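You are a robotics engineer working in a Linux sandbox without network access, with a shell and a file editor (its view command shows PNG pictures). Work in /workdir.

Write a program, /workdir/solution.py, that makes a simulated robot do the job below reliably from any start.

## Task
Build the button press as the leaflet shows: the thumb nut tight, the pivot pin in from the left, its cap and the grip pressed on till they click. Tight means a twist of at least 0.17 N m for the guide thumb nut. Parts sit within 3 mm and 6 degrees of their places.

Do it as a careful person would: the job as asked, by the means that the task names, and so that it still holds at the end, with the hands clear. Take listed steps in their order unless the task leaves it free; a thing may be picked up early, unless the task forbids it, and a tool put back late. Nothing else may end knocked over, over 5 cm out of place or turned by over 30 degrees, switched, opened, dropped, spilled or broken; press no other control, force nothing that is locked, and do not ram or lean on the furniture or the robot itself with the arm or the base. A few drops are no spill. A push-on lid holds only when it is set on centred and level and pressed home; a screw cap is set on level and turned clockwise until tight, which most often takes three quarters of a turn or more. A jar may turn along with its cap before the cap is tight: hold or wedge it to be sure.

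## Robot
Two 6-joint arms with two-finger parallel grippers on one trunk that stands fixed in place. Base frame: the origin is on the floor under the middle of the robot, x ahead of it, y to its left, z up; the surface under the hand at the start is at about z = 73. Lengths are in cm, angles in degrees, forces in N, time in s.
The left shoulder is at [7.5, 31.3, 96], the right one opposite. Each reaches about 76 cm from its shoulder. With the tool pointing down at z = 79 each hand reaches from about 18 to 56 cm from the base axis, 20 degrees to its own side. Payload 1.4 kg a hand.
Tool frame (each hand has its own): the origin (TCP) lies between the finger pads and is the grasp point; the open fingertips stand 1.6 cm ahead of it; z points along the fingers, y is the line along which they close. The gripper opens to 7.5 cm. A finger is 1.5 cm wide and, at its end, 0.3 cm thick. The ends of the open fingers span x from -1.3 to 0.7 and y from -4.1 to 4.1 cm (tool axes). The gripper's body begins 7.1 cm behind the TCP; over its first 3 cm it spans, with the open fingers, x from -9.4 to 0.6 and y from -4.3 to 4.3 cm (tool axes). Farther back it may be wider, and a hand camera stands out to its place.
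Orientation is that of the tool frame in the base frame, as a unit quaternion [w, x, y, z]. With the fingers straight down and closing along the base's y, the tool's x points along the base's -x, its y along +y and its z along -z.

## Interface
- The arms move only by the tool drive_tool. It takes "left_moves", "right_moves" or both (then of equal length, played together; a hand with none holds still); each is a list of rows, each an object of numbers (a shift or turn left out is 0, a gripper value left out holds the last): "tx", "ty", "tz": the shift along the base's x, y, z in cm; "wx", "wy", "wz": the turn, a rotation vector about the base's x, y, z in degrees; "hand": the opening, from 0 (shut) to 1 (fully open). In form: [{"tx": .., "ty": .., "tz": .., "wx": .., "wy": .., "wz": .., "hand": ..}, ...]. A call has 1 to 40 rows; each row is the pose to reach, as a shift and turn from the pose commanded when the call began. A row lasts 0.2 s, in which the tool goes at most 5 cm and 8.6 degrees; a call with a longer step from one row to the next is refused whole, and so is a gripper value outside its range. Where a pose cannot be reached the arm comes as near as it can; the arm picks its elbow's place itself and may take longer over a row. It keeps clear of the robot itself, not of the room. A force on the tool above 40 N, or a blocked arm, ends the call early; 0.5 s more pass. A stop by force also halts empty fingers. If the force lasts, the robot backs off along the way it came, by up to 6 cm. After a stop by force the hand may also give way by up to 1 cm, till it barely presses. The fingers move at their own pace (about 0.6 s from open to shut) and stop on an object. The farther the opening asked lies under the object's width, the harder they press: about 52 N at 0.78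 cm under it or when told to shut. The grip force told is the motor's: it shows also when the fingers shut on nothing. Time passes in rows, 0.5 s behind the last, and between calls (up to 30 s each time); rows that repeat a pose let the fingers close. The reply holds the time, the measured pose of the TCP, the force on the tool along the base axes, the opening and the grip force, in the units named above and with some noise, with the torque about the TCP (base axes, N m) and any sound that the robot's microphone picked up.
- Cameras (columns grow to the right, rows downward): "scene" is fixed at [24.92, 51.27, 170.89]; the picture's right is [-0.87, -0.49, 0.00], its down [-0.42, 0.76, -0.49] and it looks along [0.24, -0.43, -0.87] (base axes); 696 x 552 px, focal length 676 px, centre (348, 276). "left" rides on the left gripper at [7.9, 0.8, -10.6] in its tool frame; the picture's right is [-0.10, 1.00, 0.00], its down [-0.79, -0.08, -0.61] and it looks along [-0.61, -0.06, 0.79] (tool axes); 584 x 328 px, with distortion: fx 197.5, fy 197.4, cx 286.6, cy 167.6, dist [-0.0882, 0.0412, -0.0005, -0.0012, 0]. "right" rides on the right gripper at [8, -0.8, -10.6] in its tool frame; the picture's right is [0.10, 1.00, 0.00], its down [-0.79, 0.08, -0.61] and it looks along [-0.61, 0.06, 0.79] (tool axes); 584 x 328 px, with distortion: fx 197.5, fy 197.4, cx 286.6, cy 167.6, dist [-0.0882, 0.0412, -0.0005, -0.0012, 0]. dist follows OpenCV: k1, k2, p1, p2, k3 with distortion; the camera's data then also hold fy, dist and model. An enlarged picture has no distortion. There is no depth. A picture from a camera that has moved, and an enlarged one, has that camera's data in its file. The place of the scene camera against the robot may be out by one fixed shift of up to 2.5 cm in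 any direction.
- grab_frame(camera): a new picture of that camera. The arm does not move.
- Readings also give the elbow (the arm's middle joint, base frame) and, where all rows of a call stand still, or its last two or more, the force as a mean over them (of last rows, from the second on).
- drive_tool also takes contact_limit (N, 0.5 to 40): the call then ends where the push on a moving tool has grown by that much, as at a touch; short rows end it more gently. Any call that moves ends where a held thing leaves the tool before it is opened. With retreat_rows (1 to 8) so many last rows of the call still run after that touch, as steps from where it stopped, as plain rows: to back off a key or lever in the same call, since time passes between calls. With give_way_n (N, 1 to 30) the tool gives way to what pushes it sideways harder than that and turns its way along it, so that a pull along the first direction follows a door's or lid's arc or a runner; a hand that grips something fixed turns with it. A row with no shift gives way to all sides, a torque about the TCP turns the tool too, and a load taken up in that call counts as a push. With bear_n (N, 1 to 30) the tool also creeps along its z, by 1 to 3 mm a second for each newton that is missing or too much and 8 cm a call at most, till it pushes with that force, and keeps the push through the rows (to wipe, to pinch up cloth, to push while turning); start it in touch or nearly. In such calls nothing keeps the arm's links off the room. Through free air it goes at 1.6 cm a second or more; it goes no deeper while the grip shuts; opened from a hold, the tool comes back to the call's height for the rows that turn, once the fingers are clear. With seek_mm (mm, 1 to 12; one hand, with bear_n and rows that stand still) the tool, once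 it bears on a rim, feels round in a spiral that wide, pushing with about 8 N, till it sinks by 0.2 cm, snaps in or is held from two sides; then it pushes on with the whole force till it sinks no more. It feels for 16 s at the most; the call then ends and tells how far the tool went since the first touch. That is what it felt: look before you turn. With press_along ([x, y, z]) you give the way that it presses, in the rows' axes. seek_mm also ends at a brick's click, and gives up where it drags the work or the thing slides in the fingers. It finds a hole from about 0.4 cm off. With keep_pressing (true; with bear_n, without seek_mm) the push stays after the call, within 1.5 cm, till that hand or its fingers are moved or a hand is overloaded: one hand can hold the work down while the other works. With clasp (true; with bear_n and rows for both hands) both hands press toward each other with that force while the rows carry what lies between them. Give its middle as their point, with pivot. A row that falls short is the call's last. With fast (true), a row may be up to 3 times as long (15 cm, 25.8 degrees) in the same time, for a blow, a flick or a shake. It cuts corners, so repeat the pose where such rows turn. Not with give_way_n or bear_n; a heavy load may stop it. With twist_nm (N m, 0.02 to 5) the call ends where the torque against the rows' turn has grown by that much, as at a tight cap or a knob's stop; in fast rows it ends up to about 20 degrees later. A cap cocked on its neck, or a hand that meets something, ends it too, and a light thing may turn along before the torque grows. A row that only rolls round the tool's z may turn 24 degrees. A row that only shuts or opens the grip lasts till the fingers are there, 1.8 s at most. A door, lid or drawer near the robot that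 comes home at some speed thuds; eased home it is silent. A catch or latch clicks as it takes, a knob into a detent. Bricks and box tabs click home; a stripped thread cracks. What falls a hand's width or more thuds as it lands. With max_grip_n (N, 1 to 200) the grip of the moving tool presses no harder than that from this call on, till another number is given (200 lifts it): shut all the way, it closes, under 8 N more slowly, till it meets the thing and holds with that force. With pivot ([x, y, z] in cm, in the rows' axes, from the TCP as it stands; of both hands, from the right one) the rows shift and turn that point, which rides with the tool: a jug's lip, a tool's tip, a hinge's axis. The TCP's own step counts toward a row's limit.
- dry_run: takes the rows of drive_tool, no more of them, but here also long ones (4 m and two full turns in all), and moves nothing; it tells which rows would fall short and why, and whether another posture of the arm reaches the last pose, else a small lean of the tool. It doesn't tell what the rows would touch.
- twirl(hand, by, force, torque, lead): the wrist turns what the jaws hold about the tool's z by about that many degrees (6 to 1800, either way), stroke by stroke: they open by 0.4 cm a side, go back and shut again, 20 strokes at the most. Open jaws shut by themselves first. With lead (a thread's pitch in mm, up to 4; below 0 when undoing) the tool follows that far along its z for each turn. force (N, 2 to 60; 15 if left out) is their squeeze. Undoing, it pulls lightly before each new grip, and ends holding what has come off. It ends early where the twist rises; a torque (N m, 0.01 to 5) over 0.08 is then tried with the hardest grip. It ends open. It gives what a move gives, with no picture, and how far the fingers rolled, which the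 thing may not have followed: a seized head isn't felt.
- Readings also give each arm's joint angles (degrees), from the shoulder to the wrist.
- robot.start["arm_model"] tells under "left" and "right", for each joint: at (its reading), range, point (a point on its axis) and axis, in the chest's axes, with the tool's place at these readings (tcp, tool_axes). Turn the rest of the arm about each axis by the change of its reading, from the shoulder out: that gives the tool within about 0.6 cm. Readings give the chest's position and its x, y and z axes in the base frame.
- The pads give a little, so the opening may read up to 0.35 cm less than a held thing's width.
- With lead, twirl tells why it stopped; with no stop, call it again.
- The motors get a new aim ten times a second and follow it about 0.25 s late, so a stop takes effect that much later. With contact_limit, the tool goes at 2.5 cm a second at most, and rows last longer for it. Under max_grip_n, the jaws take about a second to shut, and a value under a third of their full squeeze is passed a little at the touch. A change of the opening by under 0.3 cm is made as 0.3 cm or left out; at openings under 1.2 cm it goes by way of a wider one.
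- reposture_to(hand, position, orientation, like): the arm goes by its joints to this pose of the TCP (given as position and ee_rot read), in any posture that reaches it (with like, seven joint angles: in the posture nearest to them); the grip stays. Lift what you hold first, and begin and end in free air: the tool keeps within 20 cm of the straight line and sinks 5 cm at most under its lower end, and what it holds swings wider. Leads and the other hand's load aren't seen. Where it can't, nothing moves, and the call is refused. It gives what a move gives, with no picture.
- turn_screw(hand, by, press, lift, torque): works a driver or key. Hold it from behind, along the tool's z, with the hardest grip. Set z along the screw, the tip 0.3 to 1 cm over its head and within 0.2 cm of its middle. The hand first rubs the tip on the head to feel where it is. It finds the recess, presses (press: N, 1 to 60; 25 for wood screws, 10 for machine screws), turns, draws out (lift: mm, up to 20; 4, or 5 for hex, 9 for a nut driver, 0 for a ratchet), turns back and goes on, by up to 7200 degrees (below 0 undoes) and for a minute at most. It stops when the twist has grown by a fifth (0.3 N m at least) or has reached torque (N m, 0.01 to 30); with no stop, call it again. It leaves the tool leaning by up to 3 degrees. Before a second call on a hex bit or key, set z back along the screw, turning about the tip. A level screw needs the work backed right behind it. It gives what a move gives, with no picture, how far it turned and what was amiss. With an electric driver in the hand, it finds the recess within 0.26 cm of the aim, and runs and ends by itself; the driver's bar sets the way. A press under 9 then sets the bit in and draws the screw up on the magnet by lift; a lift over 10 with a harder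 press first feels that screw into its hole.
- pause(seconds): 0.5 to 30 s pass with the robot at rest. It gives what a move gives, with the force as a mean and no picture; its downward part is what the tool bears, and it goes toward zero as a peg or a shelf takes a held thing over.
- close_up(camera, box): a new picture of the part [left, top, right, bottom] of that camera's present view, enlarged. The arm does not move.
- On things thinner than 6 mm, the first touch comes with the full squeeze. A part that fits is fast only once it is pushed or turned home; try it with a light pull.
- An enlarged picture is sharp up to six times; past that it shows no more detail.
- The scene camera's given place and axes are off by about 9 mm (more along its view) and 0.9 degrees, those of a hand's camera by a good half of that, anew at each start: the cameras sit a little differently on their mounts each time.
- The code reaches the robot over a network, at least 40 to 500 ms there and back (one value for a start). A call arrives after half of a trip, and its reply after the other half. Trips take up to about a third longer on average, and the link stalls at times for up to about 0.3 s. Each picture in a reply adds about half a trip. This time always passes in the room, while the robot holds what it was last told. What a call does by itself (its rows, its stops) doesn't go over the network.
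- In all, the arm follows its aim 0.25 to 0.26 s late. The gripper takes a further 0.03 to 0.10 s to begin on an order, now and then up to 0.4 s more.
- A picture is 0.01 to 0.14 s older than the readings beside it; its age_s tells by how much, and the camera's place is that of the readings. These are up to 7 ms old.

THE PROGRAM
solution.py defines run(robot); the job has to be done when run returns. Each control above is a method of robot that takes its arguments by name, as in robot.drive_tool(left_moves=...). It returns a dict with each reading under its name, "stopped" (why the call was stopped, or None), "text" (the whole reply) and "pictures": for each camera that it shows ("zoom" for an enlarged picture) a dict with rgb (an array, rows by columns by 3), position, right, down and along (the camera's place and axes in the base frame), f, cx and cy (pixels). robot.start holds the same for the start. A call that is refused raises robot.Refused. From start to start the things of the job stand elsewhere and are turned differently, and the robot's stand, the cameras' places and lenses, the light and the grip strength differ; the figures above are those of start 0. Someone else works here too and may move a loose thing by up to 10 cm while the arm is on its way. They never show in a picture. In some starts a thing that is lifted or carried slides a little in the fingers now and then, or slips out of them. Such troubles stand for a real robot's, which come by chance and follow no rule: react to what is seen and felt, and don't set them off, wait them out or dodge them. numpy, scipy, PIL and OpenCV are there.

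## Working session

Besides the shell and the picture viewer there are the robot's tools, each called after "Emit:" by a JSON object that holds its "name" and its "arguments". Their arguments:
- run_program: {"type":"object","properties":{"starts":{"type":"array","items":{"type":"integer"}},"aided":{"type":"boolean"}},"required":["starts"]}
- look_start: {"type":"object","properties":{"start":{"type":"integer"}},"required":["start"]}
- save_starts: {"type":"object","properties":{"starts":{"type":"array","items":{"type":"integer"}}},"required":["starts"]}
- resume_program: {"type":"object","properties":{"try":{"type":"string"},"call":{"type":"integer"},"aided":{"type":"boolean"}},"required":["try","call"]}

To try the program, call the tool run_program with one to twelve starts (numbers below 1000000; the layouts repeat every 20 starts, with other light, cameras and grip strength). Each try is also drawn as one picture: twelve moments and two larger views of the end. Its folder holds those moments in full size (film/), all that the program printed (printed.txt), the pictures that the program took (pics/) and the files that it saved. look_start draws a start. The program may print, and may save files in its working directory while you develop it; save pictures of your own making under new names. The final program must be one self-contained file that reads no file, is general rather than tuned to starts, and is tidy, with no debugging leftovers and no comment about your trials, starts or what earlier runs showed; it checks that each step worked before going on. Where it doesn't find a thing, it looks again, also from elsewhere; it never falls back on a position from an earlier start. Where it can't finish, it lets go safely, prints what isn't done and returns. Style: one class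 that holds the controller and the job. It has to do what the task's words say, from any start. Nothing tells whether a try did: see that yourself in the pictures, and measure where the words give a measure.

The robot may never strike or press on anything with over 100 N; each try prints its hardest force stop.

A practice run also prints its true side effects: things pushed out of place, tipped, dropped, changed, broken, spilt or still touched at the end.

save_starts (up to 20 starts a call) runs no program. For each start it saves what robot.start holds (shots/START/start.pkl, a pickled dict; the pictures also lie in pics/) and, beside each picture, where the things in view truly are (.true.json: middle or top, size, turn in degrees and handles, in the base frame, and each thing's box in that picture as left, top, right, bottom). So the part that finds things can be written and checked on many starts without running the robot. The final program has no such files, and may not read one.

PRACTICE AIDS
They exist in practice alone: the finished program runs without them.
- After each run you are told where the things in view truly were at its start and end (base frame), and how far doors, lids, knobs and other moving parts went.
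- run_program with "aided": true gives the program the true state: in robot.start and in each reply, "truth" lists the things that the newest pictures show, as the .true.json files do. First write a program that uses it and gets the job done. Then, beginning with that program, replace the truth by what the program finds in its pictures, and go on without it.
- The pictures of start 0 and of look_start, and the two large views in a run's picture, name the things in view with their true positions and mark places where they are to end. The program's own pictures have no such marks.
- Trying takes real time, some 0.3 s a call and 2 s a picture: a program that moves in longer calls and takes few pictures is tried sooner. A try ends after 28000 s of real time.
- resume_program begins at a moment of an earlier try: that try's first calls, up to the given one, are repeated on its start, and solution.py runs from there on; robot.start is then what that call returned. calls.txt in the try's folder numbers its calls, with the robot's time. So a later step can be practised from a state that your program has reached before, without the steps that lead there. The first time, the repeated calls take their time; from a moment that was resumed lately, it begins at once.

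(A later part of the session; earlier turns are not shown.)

```bash
cd /workdir; cat src/a_space.py src/b_vision.py
```

```text
"""Builds the button press of the leaflet with two arms. Lengths in cm, angles in degrees, forces in N."""
from collections import namedtuple

import cv2
import numpy as np
from scipy.ndimage import grey_opening, minimum_filter1d
from scipy.spatial import ConvexHull
from scipy.spatial.transform import Rotation

# ---------------------------------------------------------------- poses

X, Y, Z = np.eye(3)


def unit(v):
    v = np.asarray(v, float)
    return v / np.maximum(np.linalg.norm(v, axis=-1, keepdims=True), 1e-12)


def turn(axis, degrees):
    """Rotation matrices about the axis of that number."""
    a = np.radians(np.asarray(degrees, float))
    i, j = (axis + 1) % 3, (axis + 2) % 3
    R = np.zeros(a.shape + (3, 3))
    R[..., axis, axis] = 1
    R[..., i, i] = R[..., j, j] = np.cos(a)
    R[..., j, i] = np.sin(a)
    R[..., i, j] = -np.sin(a)
    return R


def pose(R=np.eye(3), p=(0, 0, 0)):
    R, p = np.asarray(R, float), np.asarray(p, float)
    T = np.zeros(np.broadcast_shapes(R.shape[:-2], p.shape[:-1]) + (4, 4))
    T[..., :3, :3], T[..., :3, 3], T[..., 3, 3] = R, p, 1
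    return T


def shift(*p):
    return pose(p=p[0] if len(p) == 1 else p)


def inverse(T):
    R = np.swapaxes(T[..., :3, :3], -1, -2)
    return pose(R, -(R @ T[..., :3, 3:])[..., 0])


def apply(T, points):
    """Points carried by a pose; many poses give one set of points each."""
    points = np.asarray(points, float)
    return points @ np.swapaxes(T[..., :3, :3], -1, -2) + (T[..., :3, 3] if points.ndim == 1 else T[..., None, :3, 3])


def rotvec(R):
    return Rotation.from_matrix(R).as_rotvec(degrees=True)


def rotation(v):
    return Rotation.from_rotvec(v, degrees=True).as_matrix()


def nudge(T, d):
    """The pose moved by a shift and a turn in its own axes."""
    return T @ pose(rotation(d[..., 3:]), d[..., :3])


def between(A, B):
    """The nudge that takes A to B."""
    D = inverse(A) @ B
    return np.concatenate([D[..., :3, 3], rotvec(D[..., :3, :3])], -1)


def blend(A, B, count):
    """Poses on the straight way from A to B, without A."""
    return nudge(A, np.arange(1, count + 1)[:, None] / count * between(A, B))


def along(z, at=(0, 0, 0)):
    """A pose whose z axis is the given one."""
    z = unit(z)
    x = unit(np.cross(Y if abs(z[1]) < .9 else -Z, z))
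    return pose(np.array([x, np.cross(z, x), z]).T, at)


def heading(v):
    return np.degrees(np.arctan2(v[..., 1], v[..., 0]))


def angle(a, b):
    return np.degrees(np.arccos(np.clip((unit(a) * unit(b)).sum(-1), -1, 1)))


def wrap(degrees):
    return (degrees + 180) % 360 - 180


# ---------------------------------------------------------------- the arms

SIDE = {'left': 1, 'right': -1}
OTHER = {'left': 'right', 'right': 'left'}
LOWEST = np.array([-148., -88, 2, -88, -88, -118])
HIGHEST = np.array([148., 118, 175, 88, 88, 118])
STIFFNESS = np.array([80., 80, 80, 10, 10, 10])
UPPER_ARM, FOREARM, ELBOW_BEND, WRIST_LINK = 26.4, 25.224, 13.761, 7.4
WRIST_TO_TOOL = np.array([4.4, 0, 16.63])
FINGERS_DOWN = np.diag([-1., 1, -1])
FULL_GAP = 7.5


def arm_base(hand):
    return np.array([6, 30 * SIDE[hand], 96.])


def chain(hand, q):
    """Tool pose, shoulder, elbow, end of the forearm and wrist for joint angles."""
    a = np.radians(q)
    out = np.stack([np.cos(a[..., 0]), np.sin(a[..., 0]), 0 * a[..., 0]], -1)

    def link(pitch):
        return np.sin(pitch)[..., None] * out + np.cos(pitch)[..., None] * Z

    pitch = a[..., 1:4].sum(-1)
    shoulder = arm_base(hand) + 2 * out
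    elbow = shoulder + UPPER_ARM * link(a[..., 1])
    cuff = elbow + FOREARM * link(a[..., 1] + a[..., 2] - np.radians(ELBOW_BEND))
    wrist = cuff + WRIST_LINK * link(pitch)
    R = turn(2, q[..., 0]) @ turn(1, np.degrees(pitch) - 180) @ turn(0, q[..., 4]) @ turn(2, q[..., 5]) @ FINGERS_DOWN
    return pose(R, wrist + R @ WRIST_TO_TOOL), shoulder, elbow, cuff, wrist


def forward(hand, q):
    return chain(hand, np.asarray(q, float))[0]


def joints_for(hand, T):
    """Joint angles for tool poses, and the degrees left to the nearest limit (below 0: out of reach)."""
    R = T[..., :3, :3]
    wrist = T[..., :3, 3] - R @ WRIST_TO_TOOL - arm_base(hand)
    swing = heading(wrist)
    M = turn(2, -swing) @ R @ FINGERS_DOWN
    pitch = np.arctan2(M[..., 0, 2], M[..., 2, 2])
    out = np.hypot(wrist[..., 0], wrist[..., 1]) - 2 + WRIST_LINK * np.sin(pitch)
    up = wrist[..., 2] + WRIST_LINK * np.cos(pitch)
    cos = (out ** 2 + up ** 2 - UPPER_ARM ** 2 - FOREARM ** 2) / (2 * UPPER_ARM * FOREARM)
    bend = np.arccos(np.clip(cos, -1, 1))
    lift = np.degrees(np.arctan2(out, up) - np.arctan2(FOREARM * np.sin(bend), UPPER_ARM + FOREARM * np.cos(bend)))
    elbow = np.degrees(bend) + ELBOW_BEND
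    q = np.stack([swing, lift, elbow, np.degrees(pitch) + 180 - lift - elbow,
                  -np.degrees(np.arcsin(np.clip(M[..., 1, 2], -1, 1))),
                  np.degrees(np.arctan2(M[..., 1, 0], M[..., 1, 1]))], -1)
    spare = np.minimum(q - LOWEST, HIGHEST - q).min(-1)
    return q, np.minimum(spare, np.where(cos > 1, -10 - 100 * (cos - 1), (np.degrees(bend) - 18) / 2))


def jacobian(hand, q, point):
    """Motion of a point of the tool (cm, then degrees) for one degree of each joint."""
    T, shoulder, elbow, cuff, wrist = chain(hand, q)
    R = turn(2, q[0])
    axes = np.array([Z, R[:, 1], R[:, 1], R[:, 1], R @ turn(1, q[1:4].sum() - 180)[:, 0], -T[:3, 2]])
    arms = apply(T, point) - np.array([arm_base(hand), shoulder, elbow, cuff, wrist, wrist])
    return np.r_[np.radians(np.cross(axes, arms)).T, axes.T]


def give(hand, q, point, force, torque=(0, 0, 0)):
    """Degrees by which the joints' aims must lead so that a point of the tool pushes with that force."""
    J = jacobian(hand, q, point)
    return np.degrees((np.degrees(J[:3]).T @ force / 100 + J[3:].T @ torque) / STIFFNESS)


def tool_axes(yaw, tilt, roll=0):
    """Fingers down, tilted forward toward the heading yaw, and rolled about themselves."""
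    return turn(2, yaw) @ turn(1, -np.asarray(tilt, float)) @ turn(2, roll) @ FINGERS_DOWN


FINGER = np.array([  # z, lowest x, thickness
    (1.6, -.6, .35), (1.1, -1.05, .42), (.5, -1.6, .52), (-.4, -2.45, .68), (-1.4, -3.4, .85),
    (-2.6, -4.65, 1.45), (-3.9, -6, 2.1), (-5.2, -7.35, 2.7), (-6.5, -8.7, 3.3)])
FINGER_EDGE = .65


def hand_balls(hand, gap):
    """Balls that cover a hand: middle in tool axes, radius, and the spare room that counts as ample."""
    rows = [(x, side * (gap / 2 + y), z, .05 + .06 * (1.6 - z), .1 + .15 * (1.6 - z))
            for z, low, thick in FINGER for x in np.linspace(low, FINGER_EDGE, 2 + int(-low / 1.6))
            for y in (0, thick) for side in (-1, 1)]
    rows += [(x, y, z, .5, 1.2) for x in np.linspace(-9.4, .6, 5) for y in np.linspace(-4.3, 4.3, 5) for z in (-7.1, -10.1)]
    rows += [(-4.4, 0, z, 4, 1.5) for z in (-12, -15, -18)]
    rows += [(x, .09 * x * SIDE[hand], -12.4, 1, 1) for x in np.linspace(0, 7, 6)]
    return np.array(rows + [(8.7, .8 * SIDE[hand], -11.7, 2.1, 1)])


def arm_balls(hand, q):
    """Middles of the balls that cover the arm's links; each has the radius LINK_RADIUS."""
    _, shoulder, elbow, cuff, wrist = chain(hand, q)
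    outward = turn(2, q[..., 0]) @ turn(1, q[..., 1:4].sum(-1) - 180)[..., :1]
    return np.stack([elbow + (cuff - elbow) * f for f in np.linspace(0, 1, 6)]
                    + [(shoulder + elbow) / 2, wrist, wrist + 4.5 * outward[..., 0]], -2)


LINK_RADIUS = 4.8

# ---------------------------------------------------------------- obstacles

Box = namedtuple('Box', 'pose half round')


def box_of(x, y, z, rounding=0.):
    low, high = np.array([x, y, z], float).T
    return Box(shift((low + high) / 2), (high - low) / 2, rounding)


def post(radius, z, x=0., y=0.):
    return box_of((x - radius, x + radius), (y - radius, y + radius), z, radius)


def bar(a, b, radius):
    return Box(along(b - a, (a + b) / 2), np.array([radius, radius, np.linalg.norm(b - a) / 2 + radius]), radius)


TRUNK = [box_of((-30, 16), (-44, 44), (50, 90.5)), post(6, (90, 170), -5), box_of((-20, 12), (-14, 14), (135, 170))]


def boxes_at(T, boxes):
    return [b._replace(pose=T @ b.pose) for b in boxes]


def distance(points, boxes, far=9.):
    """Signed distance of points to the nearest box, up to far."""
    flat = points.reshape(-1, 3).astype(np.float32)
    best = np.full(len(flat), far, np.float32)
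    columns = np.ascontiguousarray(flat.T)
    for b in boxes:
        middle, reach = b.pose[:3, 3], np.abs(b.pose[:3, :3]) @ b.half + far
        near = np.flatnonzero((np.abs(columns - np.float32(middle)[:, None]) < reach[:, None]).all(0))
        if len(near):
            local = np.float32(b.pose[:3, :3].T) @ (columns[:, near] - np.float32(middle)[:, None])
            x, y, z = np.abs(local) - np.float32(b.half - [b.round, b.round, 0])[:, None]
            side = np.hypot(np.maximum(x, 0), np.maximum(y, 0)) + np.minimum(np.maximum(x, y), 0) - np.float32(b.round)
            d = np.hypot(np.maximum(side, 0), np.maximum(z, 0)) + np.minimum(np.maximum(side, z), 0)
            best[near] = np.minimum(best[near], d)
    return best.reshape(points.shape[:-1])


# ---------------------------------------------------------------- shapes, as the cameras see them
# A shape holds points on its edges (with their direction), cones (whose outline depends on the view)
# and convex solids (which hide what lies behind them).

FACES = 14
NOTHING = dict(edges=np.zeros((0, 6)), cones=np.zeros((0, 9)), solids=np.zeros((0, FACES + 2, 4)))


def join(*shapes):
    return {k: np.concatenate([NOTHING[k]] + [s[k] for s in shapes if k in s]) for k in NOTHING}


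def moved(T, shape):
    edges, cones, solids = join(shape).values()
    R = T[:3, :3].T
    normals = solids[..., :3] @ R
    return dict(edges=np.c_[apply(T, edges[:, :3]), edges[:, 3:] @ R],
                cones=np.c_[apply(T, cones[:, :3]), cones[:, 3:6] @ R, cones[:, 6:]],
                solids=np.concatenate([normals, solids[..., 3:] + (normals @ T[:3, 3])[..., None]], -1))


def wire(points, step=.25):
    points, edges = np.array(points, float), []
        n = max(1, round(np.linalg.norm(b - a) / step))
        edges.append(np.c_[a + (np.arange(n)[:, None] + .5) / n * (b - a), np.tile(unit(b - a), (n, 1))])
    return dict(edges=np.vstack(edges))


def ring(radius, at, axis=Z, step=.12):
    a = np.linspace(0, 2 * np.pi, max(16, round(2 * np.pi * radius / step)), endpoint=False)
    edges = np.c_[radius * np.cos(a), radius * np.sin(a), 0 * a, -np.sin(a), np.cos(a), 0 * a]
    return moved(along(axis, at), dict(edges=edges))


def solid(planes):
    planes = np.array(planes, float)
    planes /= np.linalg.norm(planes[:, :3], axis=1)[:, None]
    return dict(solids=planes[np.arange(FACES + 2) % len(planes)][None])


def hull(points):
    return solid(np.unique(ConvexHull(points).equations.round(4), axis=0) * [1, 1, 1, -1])


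def block(x, y, z):
    return solid([(-1, 0, 0, -x[0]), (1, 0, 0, x[1]), (0, -1, 0, -y[0]), (0, 1, 0, y[1]), (0, 0, -1, -z[0]), (0, 0, 1, z[1])])


def loop(x, y, z):
    return [(x[0], y[0], z), (x[1], y[0], z), (x[1], y[1], z), (x[0], y[1], z), (x[0], y[0], z)]


def brick(x, y, z, step=.25):
    low, high = loop(x, y, z[0]), loop(x, y, z[1])
    return join(block(x, y, z), wire(low, step), wire(high, step), *[wire(pair, step) for pair in zip(low[:4], high)])


def rod(a, b, radius):
    a, b = np.array(a, float), np.array(b, float)
    return dict(cones=np.r_[a, unit(b - a), radius, radius, np.linalg.norm(b - a)][None])


def lathe(profile, at=(0, 0, 0), axis=Z, smooth=False):
    """A turned shape from (radius, height) pairs; a smooth one has an edge only at its foot."""
    shapes = [ring(r, (0, 0, z)) for r, z in (profile[:1] if smooth else profile)]
    inset = np.cos(np.pi / FACES)
    for (r0, z0), (r1, z1) in zip(profile, profile[1:]):
        if z1 > z0:
            slope = (r1 - r0) / (z1 - z0)
            sides = [(np.cos(a), np.sin(a), -slope * inset, (r0 - slope * z0) * inset)
                     for a in np.arange(FACES) * 2 * np.pi / FACES]
            shapes += [dict(cones=np.array([[0, 0, z0, 0, 0, 1, r0, r1, z1 - z0]])),
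                       solid(sides + [(0, 0, -1, -z0), (0, 0, 1, z1)])]
    return moved(along(axis, at), join(*shapes))


def shadow_of(boxes):
    """Boxes as a shape that only hides."""
    return join(*[moved(b.pose, block(*np.c_[-b.half, b.half])) for b in boxes])


def hidden(points, eye, solids, grow=-.015):
    """Which points have a solid between them and the eye."""
    if not len(solids) or not len(points):
        return np.zeros(len(points), bool)
    normals, points = np.float32(solids[..., :3].reshape(-1, 3).T), np.float32(points)
    room = np.float32(solids[..., 3].ravel() + grow) - points @ normals
    rate = (np.float32(eye) - points) @ normals
    t = (room / np.where(np.abs(rate) < 1e-9, np.float32(1e-9), rate)).reshape(len(points), len(solids), -1)
    entering = rate.reshape(t.shape) <= -1e-9
    return (np.where(entering, t, 0).max(2) < np.where(entering, 1, t).min(2)).any(1)


def contour(shape, eye):
    """Edge points of a shape, with the outlines of its cones as the eye sees them."""
    edges = [shape['edges']]
    for cone in shape['cones']:
        foot, axis, (r0, r1, height) = cone[:3], cone[3:6], cone[6:]
        rise = (eye - foot) @ axis
        side = eye - foot - axis * rise
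        cos = (r0 + (r1 - r0) / height * rise) / max(np.linalg.norm(side), 1e-9)
        if abs(cos) < 1:
            f = np.linspace(0, 1, 2 * max(1, round(height / (.1 if height < 3 else .25))) + 1)[1::2, None]
            side = unit(side)
            across = np.sqrt(1 - cos ** 2) * np.cross(axis, side)
            for out in (side * cos + across, side * cos - across):
                line = axis * height + out * (r1 - r0)
                edges.append(np.c_[foot + out * r0 + f * line, np.tile(unit(line), (len(f), 1))])
    return np.vstack(edges)


# ---------------------------------------------------------------- matching shapes to pictures
# A view is a dict: the picture, its gradients, the lens, the camera's pose and the cover that may hide things.

Match = namedtuple('Match', 'pose score count information')


def make_view(picture, camera):
    rgb = np.asarray(picture['rgb'])
    image = cv2.GaussianBlur(np.log(rgb.astype(np.float32) + 25), (0, 0), 1.)
    gx, gy = cv2.Sobel(image, -1, 1, 0, scale=1 / 8), cv2.Sobel(image, -1, 0, 1, scale=1 / 8)
    total = np.ones((1, 3), np.float32)
    tensor = cv2.merge([cv2.transform(product, total) for product in (gx * gx, gx * gy, gy * gy)])
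    grain = np.sqrt(np.percentile(tensor[::3, ::3, 0] + tensor[::3, ::3, 2], 40))
    return dict(rgb=rgb, tensor=tensor, grain=max(.002, 1.5 * float(grain)), camera=camera, cover=NOTHING, maps={},
                f=picture['f'], centre=np.array([picture['cx'], picture['cy']]) - .5, size=np.array(rgb.shape[1::-1]))


def project(view, points):
    seen = apply(inverse(view['camera']), points)
    return view['centre'] + view['f'] * seen[..., :2] / np.maximum(seen[..., 2:], .5)


def on_level(view, pixels, z):
    """Where the rays through pixels meet the height z."""
    pixels = np.asarray(pixels, float)
    rays = np.concatenate([(pixels - view['centre']) / view['f'], np.ones(pixels.shape[:-1] + (1,))], -1)
    rays, eye = rays @ view['camera'][:3, :3].T, view['camera'][:3, 3]
    return eye + rays * (z - eye[2]) / np.minimum(rays[..., 2:], -1e-3)


def in_view(view, points, border=3):
    uv = project(view, points)
    ahead = (points - view['camera'][:3, 3]) @ view['camera'][:3, 2] > 2
    return ahead & ((uv > border) & (uv < view['size'] - 1 - border)).all(-1)


def outline(shape, T, view, border=3):
    """The edge points of a shape at T that the view shows."""
    eye = apply(inverse(T), view['camera'][:3, 3])
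    edges = contour(shape, eye)
    edges = edges[in_view(view, apply(T, edges[:, :3]), border)]
    edges = edges[np.abs((unit(eye - edges[:, :3]) * edges[:, 3:]).sum(1)) < .97]
    edges = edges[~hidden(edges[:, :3], eye, shape['solids'])]
    return edges[~hidden(apply(T, edges[:, :3]), view['camera'][:3, 3], view['cover']['solids'], .03)]


def pixels_of(view, T, edges):
    """Pixels of edge points and the normals there."""
    uv = project(view, apply(T, edges[:, :3]))
    tangent = unit(project(view, apply(T, edges[:, :3] + .01 * edges[:, 3:])) - uv)
    return uv, np.c_[-tangent[:, 1], tangent[:, 0]]


def contrast(tensor, nx, ny):
    across = tensor[..., 0] * nx * nx + 2 * tensor[..., 1] * nx * ny + tensor[..., 2] * ny * ny
    return np.sqrt(np.maximum(3 * across - 2 * (tensor[..., 0] + tensor[..., 2]), 0))


def strength(view, value):
    value = np.maximum(value - .7 * view['grain'], 0)
    return value / (value + 2.5 * view['grain'])


def crossings(view, uv, normals, reach):
    """Offsets and strengths of the picture's edges along each normal."""
    steps = np.arange(-reach - 1, reach + 2.)
    grid = np.float32(uv[:, None] + normals[:, None] * steps[:, None])
    tangent = np.float32(normals[:, None, ::-1] * [1, -1])
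    tensor = sum(cv2.remap(view['tensor'], grid + k * tangent, None, cv2.INTER_LINEAR) for k in (-2, 0, 2)) / 3
    value = contrast(tensor, normals[:, :1], normals[:, 1:])
    before, here, after = value[:, :-2], value[:, 1:-1], value[:, 2:]
    peak = (here >= before) & (here > after)
    fine = .5 * (before - after) / np.minimum(before - 2 * here + after, -1e-9)
    return steps[1:-1] + np.where(peak, fine, 0), np.where(peak, strength(view, here), 0)


def fit(shape, T, view, trust, widths=(4, 2, 1)):
    """Draws a shape's edges onto those of the view; trust is the information of the pose T, in its own axes."""
    prior = T
    for width in widths:
        edges = outline(shape, T, view)
        if not len(edges):
            return Match(T, 0., 0, np.zeros((6, 6)))
        points, (uv, normals) = edges[:, :3], pixels_of(view, T, edges)
        offsets, strengths = crossings(view, uv, normals, int(2.5 * width + 2))
        for _ in range(4):
            M = inverse(view['camera']) @ T
            seen = apply(M, points)
            errors = offsets - ((project(view, apply(T, points)) - uv) * normals).sum(1)[:, None]
            likeness = strengths * np.exp(-.5 * (errors / width) ** 2)
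            best = np.arange(len(points)), likeness.argmax(1)
            J = (np.c_[normals, -(normals * seen[:, :2]).sum(1) / seen[:, 2]] * view['f'] / seen[:, 2:]) @ M[:3, :3]
            J = np.c_[J, np.radians(np.cross(points, J))]
            weight = .3 * likeness[best] / width ** 2
            information = J.T @ (J * weight[:, None])
            T = nudge(T, np.linalg.solve(information + trust, J.T @ (weight * errors[best]) - trust @ between(prior, T)))
    return Match(T, float(likeness[best].mean()), len(points), information)


def trust_of(*spread):
    return np.diag(1 / np.array(spread, float) ** 2)


def edge_maps(view, cell):
    """Edge strength in eight directions, pooled over cells of that many pixels."""
    if cell not in view['maps']:
        maps = [strength(view, contrast(view['tensor'], np.float32(np.cos(a)), np.float32(np.sin(a))))
                for a in np.arange(8) * np.pi / 8]
        view['maps'][cell] = [cv2.dilate(m, np.ones((cell + 1, cell + 1), np.uint8))[::cell, ::cell] for m in maps]
    return view['maps'][cell]


def sweep(shape, T, view, reach, cell):
    """Scores of the shape's outline when it is slid over the picture by up to reach pixels."""
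    edges = outline(shape, T, view, -(reach // 2))
    edges, n = edges[::len(edges) // 200 + 1], reach // cell
    total = np.zeros((2 * n + 1, 2 * n + 1), np.float32)
    if len(edges) < 10:
        return total
    uv, normals = pixels_of(view, T, edges)
    maps = edge_maps(view, cell)
    rows, columns = maps[0].shape
    for (x, y), k in zip(np.round(uv / cell).astype(int), np.round(heading(normals) / 22.5).astype(int) % 8):
        x0, x1, y0, y1 = max(x - n, 0), min(x + n + 1, columns), max(y - n, 0), min(y + n + 1, rows)
        if x1 > x0 and y1 > y0:
            total[y0 - y + n:y1 - y + n, x0 - x + n:x1 - x + n] += maps[k][y0:y1, x0:x1]
    return total / len(edges)


def search(shape, poses, view, reach, trust, middle, level=False, cell=2, tries=4):
    """The best fit from several poses, each slid by up to reach cm across the view (with level: over the table)."""
    seeds = []
    for T in poses:
        centre = apply(T, middle)
        depth = max(apply(inverse(view['camera']), centre)[2], 3.)
        scores = sweep(shape, T, view, int(min(reach * view['f'] / depth, 300)) + cell, cell)
        peaks = np.argwhere((scores == cv2.dilate(scores, np.ones((5, 5)))) & (scores > .75 * scores.max()))
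        for y, x in peaks[np.argsort(-scores[tuple(peaks.T)])[:tries]]:
            slide = (np.array([x, y]) - len(scores) // 2) * cell
            step = (on_level(view, project(view, centre) + slide, centre[2]) - centre if level
                    else view['camera'][:3, :2] @ slide * depth / view['f'])
            seeds.append((scores[y, x], shift(step) @ T))
    seeds.sort(key=lambda seed: -seed[0])
    fits = [fit(shape, T, view, trust, (1.5 * cell, 2, 1)) for _, T in seeds[:tries]]
    return max(fits, key=lambda match: match.score, default=Match(poses[0], 0., 0, np.zeros((6, 6))))



def tints(rgb, white):
    """Which pixels are green, yellow, red, black or grey, if white is the table's colour."""
    r, g, b = np.moveaxis((np.float32(rgb) + 4) / (white + 4), -1, 0)
    masks = dict(green=(g > 1.22 * r) & (g > 1.04 * b), yellow=(r > 1.25 * b) & (g > 1.12 * b) & (r > .95 * g),
                 red=(r > 1.3 * g) & (g < 1.15 * b))
    plain = ~(masks['green'] | masks['yellow'] | masks['red'])
    return dict(masks, black=~masks['green'] & (r + g + b < 1.5), grey=plain)


def tint_share(view, points, tint):
    """The share of the points at which the view shows that tint."""
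    points = points[in_view(view, points)]
    points = points[~hidden(points, view['camera'][:3, 3], view['cover']['solids'])]
    columns, rows = project(view, points).round().astype(int).T
    return tints(view['rgb'][rows, columns], view['white'])[tint].sum() / max(len(points), 1)


def clutter(view, pixels):
    """Strength of the edges that run in more than one direction within that many pixels."""
    xx, xy, yy = np.moveaxis(view['tensor'], -1, 0)
    weight = strength(view, np.sqrt(xx + yy) / 1.5) ** 2 / (xx + yy + 1e-12)
    xx, xy, yy = (cv2.GaussianBlur(product * weight, (0, 0), pixels) for product in (xx, xy, yy))
    return (xx + yy) / 2 - np.hypot((xx - yy) / 2, xy)
```

```bash
cd /workdir; cat src/c_things.py
```

```text
# ---------------------------------------------------------------- the press and its parts
# Frame axes: origin on the table under the ram, x to the right and y to the back of the press.

TABLE, TABLE_FRONT = 73., 30.
WORK_AREA = np.array([(x, y, TABLE) for x in range(32, 75, 2) for y in range(-60, 43, 2)])
WOOD = (-9, 12.5), (-6, 14.5), (.38, 3.5)
PLATE = (-4.5, 10), (-3.5, 13), (3.5, 5.7)
ARM = (-1.95, 1.95), (-2.1, 7.37), (14.5, 17.5)
CHEEK = (.89, 1.95), (3.62, 7.37), (17.5, 24.2)
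STOP = (-.89, .89), (4.35, 7.37), (17.5, 21.73)
COLUMN = (-1.95, 1.95), (7.25, 12.5), (5.7, 17.5)
PIVOT = np.array([0, 5.5, 22.87])
STUD = np.array([6.64, 0, 7.85])
DOWEL = np.array([8.83, 0, 6.68])
FRAME_MIDDLE = np.array([1.75, 4.25, 0])


def frame_shape():
    (_, side), (nose, _), (under, top) = ARM
    (slot, _), (front, back), (_, crown) = CHEEK
    deck, (near, far) = PLATE[2][1], COLUMN[1]
    shapes = [brick(*PLATE), block(*np.array(WOOD) + [.06, -.06]), block(*ARM), block(*STOP),
              wire([(-side, front, top), (-side, nose, top), (side, nose, top), (side, front, top)]),
              wire([(-side, near - .5, under), (-side, nose, under), (side, nose, under), (side, near - .5, under)]),
              wire(loop(*STOP[:2], STOP[2][1])), ring(1.04, (0, 0, top)), ring(.64, (0, 0, deck)),
              hull([(x, y, z) for x in (.1 - side, side - .1) for y, z in
                    [(near + .1, deck), (far - .1, deck), (far - .5, 13.5), (9.8, top - .7), (near + .1, top)]])]
    shapes += [lathe([(r, deck), (r, at[2])], (at[0], 0, 0)) for r, at in ((.27, STUD), (.3, DOWEL))]
    for s in (-1, 1):
        x = sorted((s * slot, s * side))
        shapes += [block(x, *CHEEK[1:]), wire(loop(x, CHEEK[1], crown)),
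                   wire([(s * side, nose, under), (s * side, nose, top)]),
                   wire([(x[0], front, crown), (x[0], front, top), (x[1], front, top), (x[1], front, crown)]),
                   wire([(s * side, back, top), (s * side, back, crown)]),
                   wire([(s * slot, back, STOP[2][1]), (s * slot, back, crown)]),
                   ring(.44, PIVOT + s * side * X, X), ring(.44, PIVOT + s * slot * X, X),
                   rod((s * (side - .5), near + .5, deck + .5), (s * (side - .5), near + .5, 12), .5)]
    x, y, z = np.array(WOOD) + [.3, -.3]
    for level in z:
        corners = loop(x, y, level)
        shapes += [rod(a, b, .3) for a, b in zip(corners, corners[1:])]
    return join(*shapes)


FRAME_SHAPE = frame_shape()
FRAME_BOXES = [box_of(*WOOD), box_of(*PLATE), box_of(*ARM), box_of(*COLUMN), box_of(ARM[0], *CHEEK[1:]),
               post(.3, (5.7, STUD[2]), STUD[0]), post(.3, (5.7, DOWEL[2]), DOWEL[0])]

# A part's origin is its leading end: it goes to its seat along its own -z, the last depth cm inside something.
# width is what the fingers close on, and the fingertips stay above hold (in the part's z).
Part = namedtuple('Part', 'shape boxes height width hold seat depth spins')


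def turned_part(profile, rings, posts, width, hold, seat, depth, smooth=False):
    shape = join(lathe(profile, smooth=smooth), *[ring(r, (0, 0, z)) for r, z in rings])
    return Part(shape, [post(r, z) for r, *z in posts], profile[-1][1], width, (0, 0, hold), seat, depth, None)


PARTS = {
    'die': turned_part([(.6, 0), (.6, 1.1), (1.2, 1.1), (1.2, 2.47), (1.05, 2.7)], [(.85, 2.71)],
                       [(.6, 0, 1.1), (1.2, 1.1, 2.7)], 2.4, 1.35, shift(0, 0, 4.6), 1.1),
    'guide': Part(join(brick((-3.8, 3.1), (-2.2, 2.2), (0, .54), .15), brick((-3.8, -3.09), (-2.2, 2.2), (.54, 2.16), .15),
                       ring(.38, (0, 0, .54)), ring(.38, (2.2, 0, .54))),
                  [box_of((-3.8, 3.1), (-2.2, 2.2), (0, .54)), box_of((-3.8, -3.09), (-2.2, 2.2), (0, 2.16))],
                  2.16, 4.4, (-3.35, 0, .3), shift(STUD[0], 0, 5.7), 2.15, (0, 180)),
    'nut': turned_part([(.64, 0), (.64, .75), (1.265, .75), (1.265, 1.8), (1.17, 1.9)], [(.43, 1.91)],
                       [(.64, 0, .75), (1.265, .75, 1.9)], 2.53, .65, shift(STUD[0], 0, 6.24), 1.61),
    'bush': turned_part([(.9, 0), (.99, .1), (.99, 2.88), (1.4, 2.88), (1.4, 3.51), (1.325, 3.6)], [(.85, 3.61)],
                        [(1, 0, 2.88), (1.4, 2.88, 3.6)], 2.8, 2.2, shift(0, 0, 14.62), 2.88),
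    'spring': turned_part([(1.09, .1), (1.09, 2.4)], [(.84, 2.41)], [(1.1, 0, 2.4)], 2.2, .6, shift(0, 0, 18.22), 0.),
    'ram': turned_part([(.54, 0), (.695, .2), (.695, 9), (1.3, 9), (1.3, 9.88), (1.2, 10)], [],
                       [(.7, 0, 9), (1.3, 9, 10)], 2.6, 8.5, shift(0, 0, 11.62), 9.),
    'lever': Part(join(brick((-.8, .8), (-7.76, 1.8), (0, 2), .2), ring(.46, (.8, 0, 1), X), ring(.46, (-.8, 0, 1), X),
                       lathe([(.49, 7.76), (.49, 16.83), (.36, 17)], (0, 0, 1), -Y)),
                  [box_of((-.8, .8), (-7.76, 1.8), (0, 2)), box_of((-.5, .5), (-17, -7.76), (.5, 1.5))],
                  2., 1.6, (0, -5.2, .45), shift(0, PIVOT[1], 21.8), 2.4, (90, -90)),
    'pin': turned_part([(.32, 0), (.4, .1), (.4, 5), (1.01, 5), (1.01, 6.29), (.9, 6.4)], [],
                       [(.4, 0, 5), (1.01, 5, 6.4)], 2.02, 5.15, along(-X, PIVOT + 3.05 * X), 5.),
    'cap': turned_part([(1.01, 0), (1.01, 1), (1, 1.45), (.8, 1.7)], [(.85, 1.71)], [(1.01, 0, 1.7)],
                       2.02, .3, along(X, PIVOT + 1.95 * X), 1.1, True),
    'grip': turned_part([(1.09, 0), (1.09, 4.03), (1.5, 4.86), (1.65, 5.54), (1.39, 6.61), (.58, 7.2)], [],
                        [(1.09, 0, 4.2), (1.6, 4.2, 7.2)], 2.18, 1.9, along(-Y, PIVOT - 13 * Y), 4., True)}

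KNOB = PARTS['grip']._replace(width=3.3, hold=(0, 0, 4.4))  # the grip, held by its ball
PINCH = np.array([0, 0, .8])
MOST_LEAD = 9.6  # degrees; with a joint's aim farther ahead, the arm counts as blocked
FRAME_BEARS = 9.  # push at the pivot that the frame takes without tipping

TILT = dict(die=-30, guide=-25, nut=0, pin=20, cap=20, grip=-45)  # liked between the tool's z and the part's -z
LIFT = dict(die=2., pin=3.3)  # out of the die block
RELEASE = dict(bush=.9, nut=1.6)  # height over the seat at which the fingers open
SQUEEZE = dict(spring=10)
ENTRY = dict(die=(.2, 10), guide=(.1, -6), nut=(.1, -8), bush=(.3, 10), ram=(.05, 3), lever=(.25, 10), pin=(.12, 10),
             cap=(.12, -10), grip=(.15, -8))  # cm short of the middle and degrees of lean with which a part first touches
ENTERED = dict(nut=.3, cap=.3)
REST_TURNS = dict(guide=range(0, 360, 45), lever=range(-60, 61, 30), grip=range(-60, 61, 30))
DETOUR = 2.  # cost of setting a part down on the way

BLOCK_SIZE = (-8.5, 8.5), (-3, 3), (0, 3.2)
BLOCK_HOLES = np.array([(x, 0, 4.5) for x in (0, -5.5, 5.5)])
PARTS['block'] = Part(brick(*BLOCK_SIZE), [box_of(*BLOCK_SIZE)], 3.2, 6., (0, 0, 0), None, 0., (0,))
STEPS = 'die', 'guide', 'nut', 'bush', 'spring', 'ram', 'lever', 'pin', 'cap', 'grip'
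LIKELY, SURE = .35, .5  # scores of a match
BUSY = .006  # clutter that bare table does not reach
IN_BLOCK = dict(die=2.08, pin=.8)  # height at which they stand in the die block
TINT = dict(block='yellow', bush='yellow', nut='yellow', lever='red', cap='black', grip='black')  # all others are grey


def finger_shape(gap):
    """The fingers and their rail as solids, in tool axes."""
    tip, knee, root = FINGER[[0, 4, -1]]
    return join(*[hull([(x, side * (gap / 2 + y), z) for z, low, thick in ends for x in (low, FINGER_EDGE) for y in (0, thick)])
                  for side in (-1, 1) for ends in ((tip, knee), (knee, root))], block((-9.4, .6), (-4.3, 4.3), (-10, -7)))


def finger_edges(gap):
    """The fingers' outline as their own camera sees it."""
    lines = [([(.65, .308, 1.4), (.65, .761, -1.114), (.65, 2.082, -4.25)], .15), ([(.65, .06, 1.6), (.65, .26, 1.6)], .03),
             ([(-.548, 0, 1.4), (-1.829, .011, 0), (-4.49, .192, -3)], .15)]
    return join(*[wire((np.array(line) + gap / 2 * Y) * [1, side, 1], step) for side in (-1, 1) for line, step in lines])


def grasp_poses(part, tilts, spins):
    """Tool poses in a part's axes: tilted from its -z toward the heading spin."""
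    lean = np.sin(np.radians(tilts))
    R = tool_axes(spins, tilts)
    tip = (np.array(part.hold) + .62 * np.abs(lean)[..., None] * Z
           + .7 * lean[..., None] * turn(2, spins)[..., 0])
    return pose(R, tip - 1.6 * R[..., 2])


TILTS = np.arange(-135, 136, 5.)


def grasp_table(part):
    """A part's grasps by kind; grasps of one kind differ only by a turn that leaves the part the same."""
    spins = part.spins
    grasps = grasp_poses(part, *np.meshgrid(TILTS, np.arange(-180, 180, 10.) if spins is None else spins, indexing='ij'))
    return grasps if spins is None else grasps.reshape(-1, 1, 4, 4)


GRASPS = {name: grasp_table(part) for name, part in PARTS.items()}


def corners_of(boxes):
    signs = np.array([(x, y, z) for x in (-1, 1) for y in (-1, 0, 1) for z in (-1, 1)])
    return np.vstack([apply(box.pose, signs * box.half) for box in boxes])


def middle_of(name):
    corners = corners_of(PARTS[name].boxes)
    return (corners.min(0) + corners.max(0)) / 2


def size_of(name):
    return np.ptp(corners_of(PARTS[name].boxes), axis=0).max()


def core_of(name):
    """Points inside a part; of the lever, inside its painted bar."""
    steps = np.array(np.meshgrid(*[np.linspace(-.6, .6, 4)] * 3)).reshape(3, -1).T
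    return np.vstack([apply(box.pose, steps * box.half) for box in PARTS[name].boxes[:1 if name == 'lever' else 2]])


def rests_of(name):
    """The poses in which a part rests with its middle over the origin; it is laid out in the first."""
    part, rests = PARTS[name], []
    weight = np.average([box.pose[:3, 3] for box in part.boxes], 0, [box.half.prod() for box in part.boxes])
    for axis in (0,) if part.spins is None else (0, 1):
        R = turn(axis, np.arange(360))
        height = ((weight - contour(part.shape, 999 * np.eye(3)[axis])[:, :3]) @ R[:, 2].T).max(0)
        steady = (height == minimum_filter1d(height, 21, mode='wrap')) & (height < 6.5)
        rests += [shift((R[a] @ (weight - middle_of(name))) * [1, 1, 0] + height[a] * Z) @ pose(R[a]) @ shift(-weight)
                  for a in np.flatnonzero(steady) if (a <= 180 or part.spins) and (a or not axis)]
    return rests[1:] + rests[:1] if name == 'grip' else rests


RESTS = {name: rests_of(name) for name in PARTS}


def resting(name, R):
    """The part's pose when it is laid out with its middle over the origin, turned about the upright by R."""
    return pose(R) @ RESTS[name][0]


def on_table(points):
    """Which points lie where the work may be."""
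    return (np.abs(points[:, :2] - [53, -9]) < [29, 58]).all(1)


def scale_of(view):
    """About how many pixels a cm of the table takes in a view."""
    return view['f'] * max(-view['camera'][2, 2], .5) / (view['camera'][2, 3] - TABLE)


def is_round(name, T):
    """Whether a part at T looks the same from all sides."""
    return PARTS[name].spins is None and abs(T[2, 2]) > .9


def swung(T, middle, degrees):
    """The pose turned about the upright through a point of it."""
    centre = apply(T, middle)
    return shift(centre) @ pose(turn(2, degrees)) @ shift(-centre) @ T


def level_trust(T, cm, degrees):
    """Trust in the pose of a thing that rests on something level."""
    R = np.kron(np.eye(2), T[:3, :3])
    return R.T @ trust_of(cm, cm, .12, .3, .3, degrees) @ R


class Trouble(Exception):
    """A step did not work."""


class Lost(Trouble):
    """A thing is not where it was."""
```

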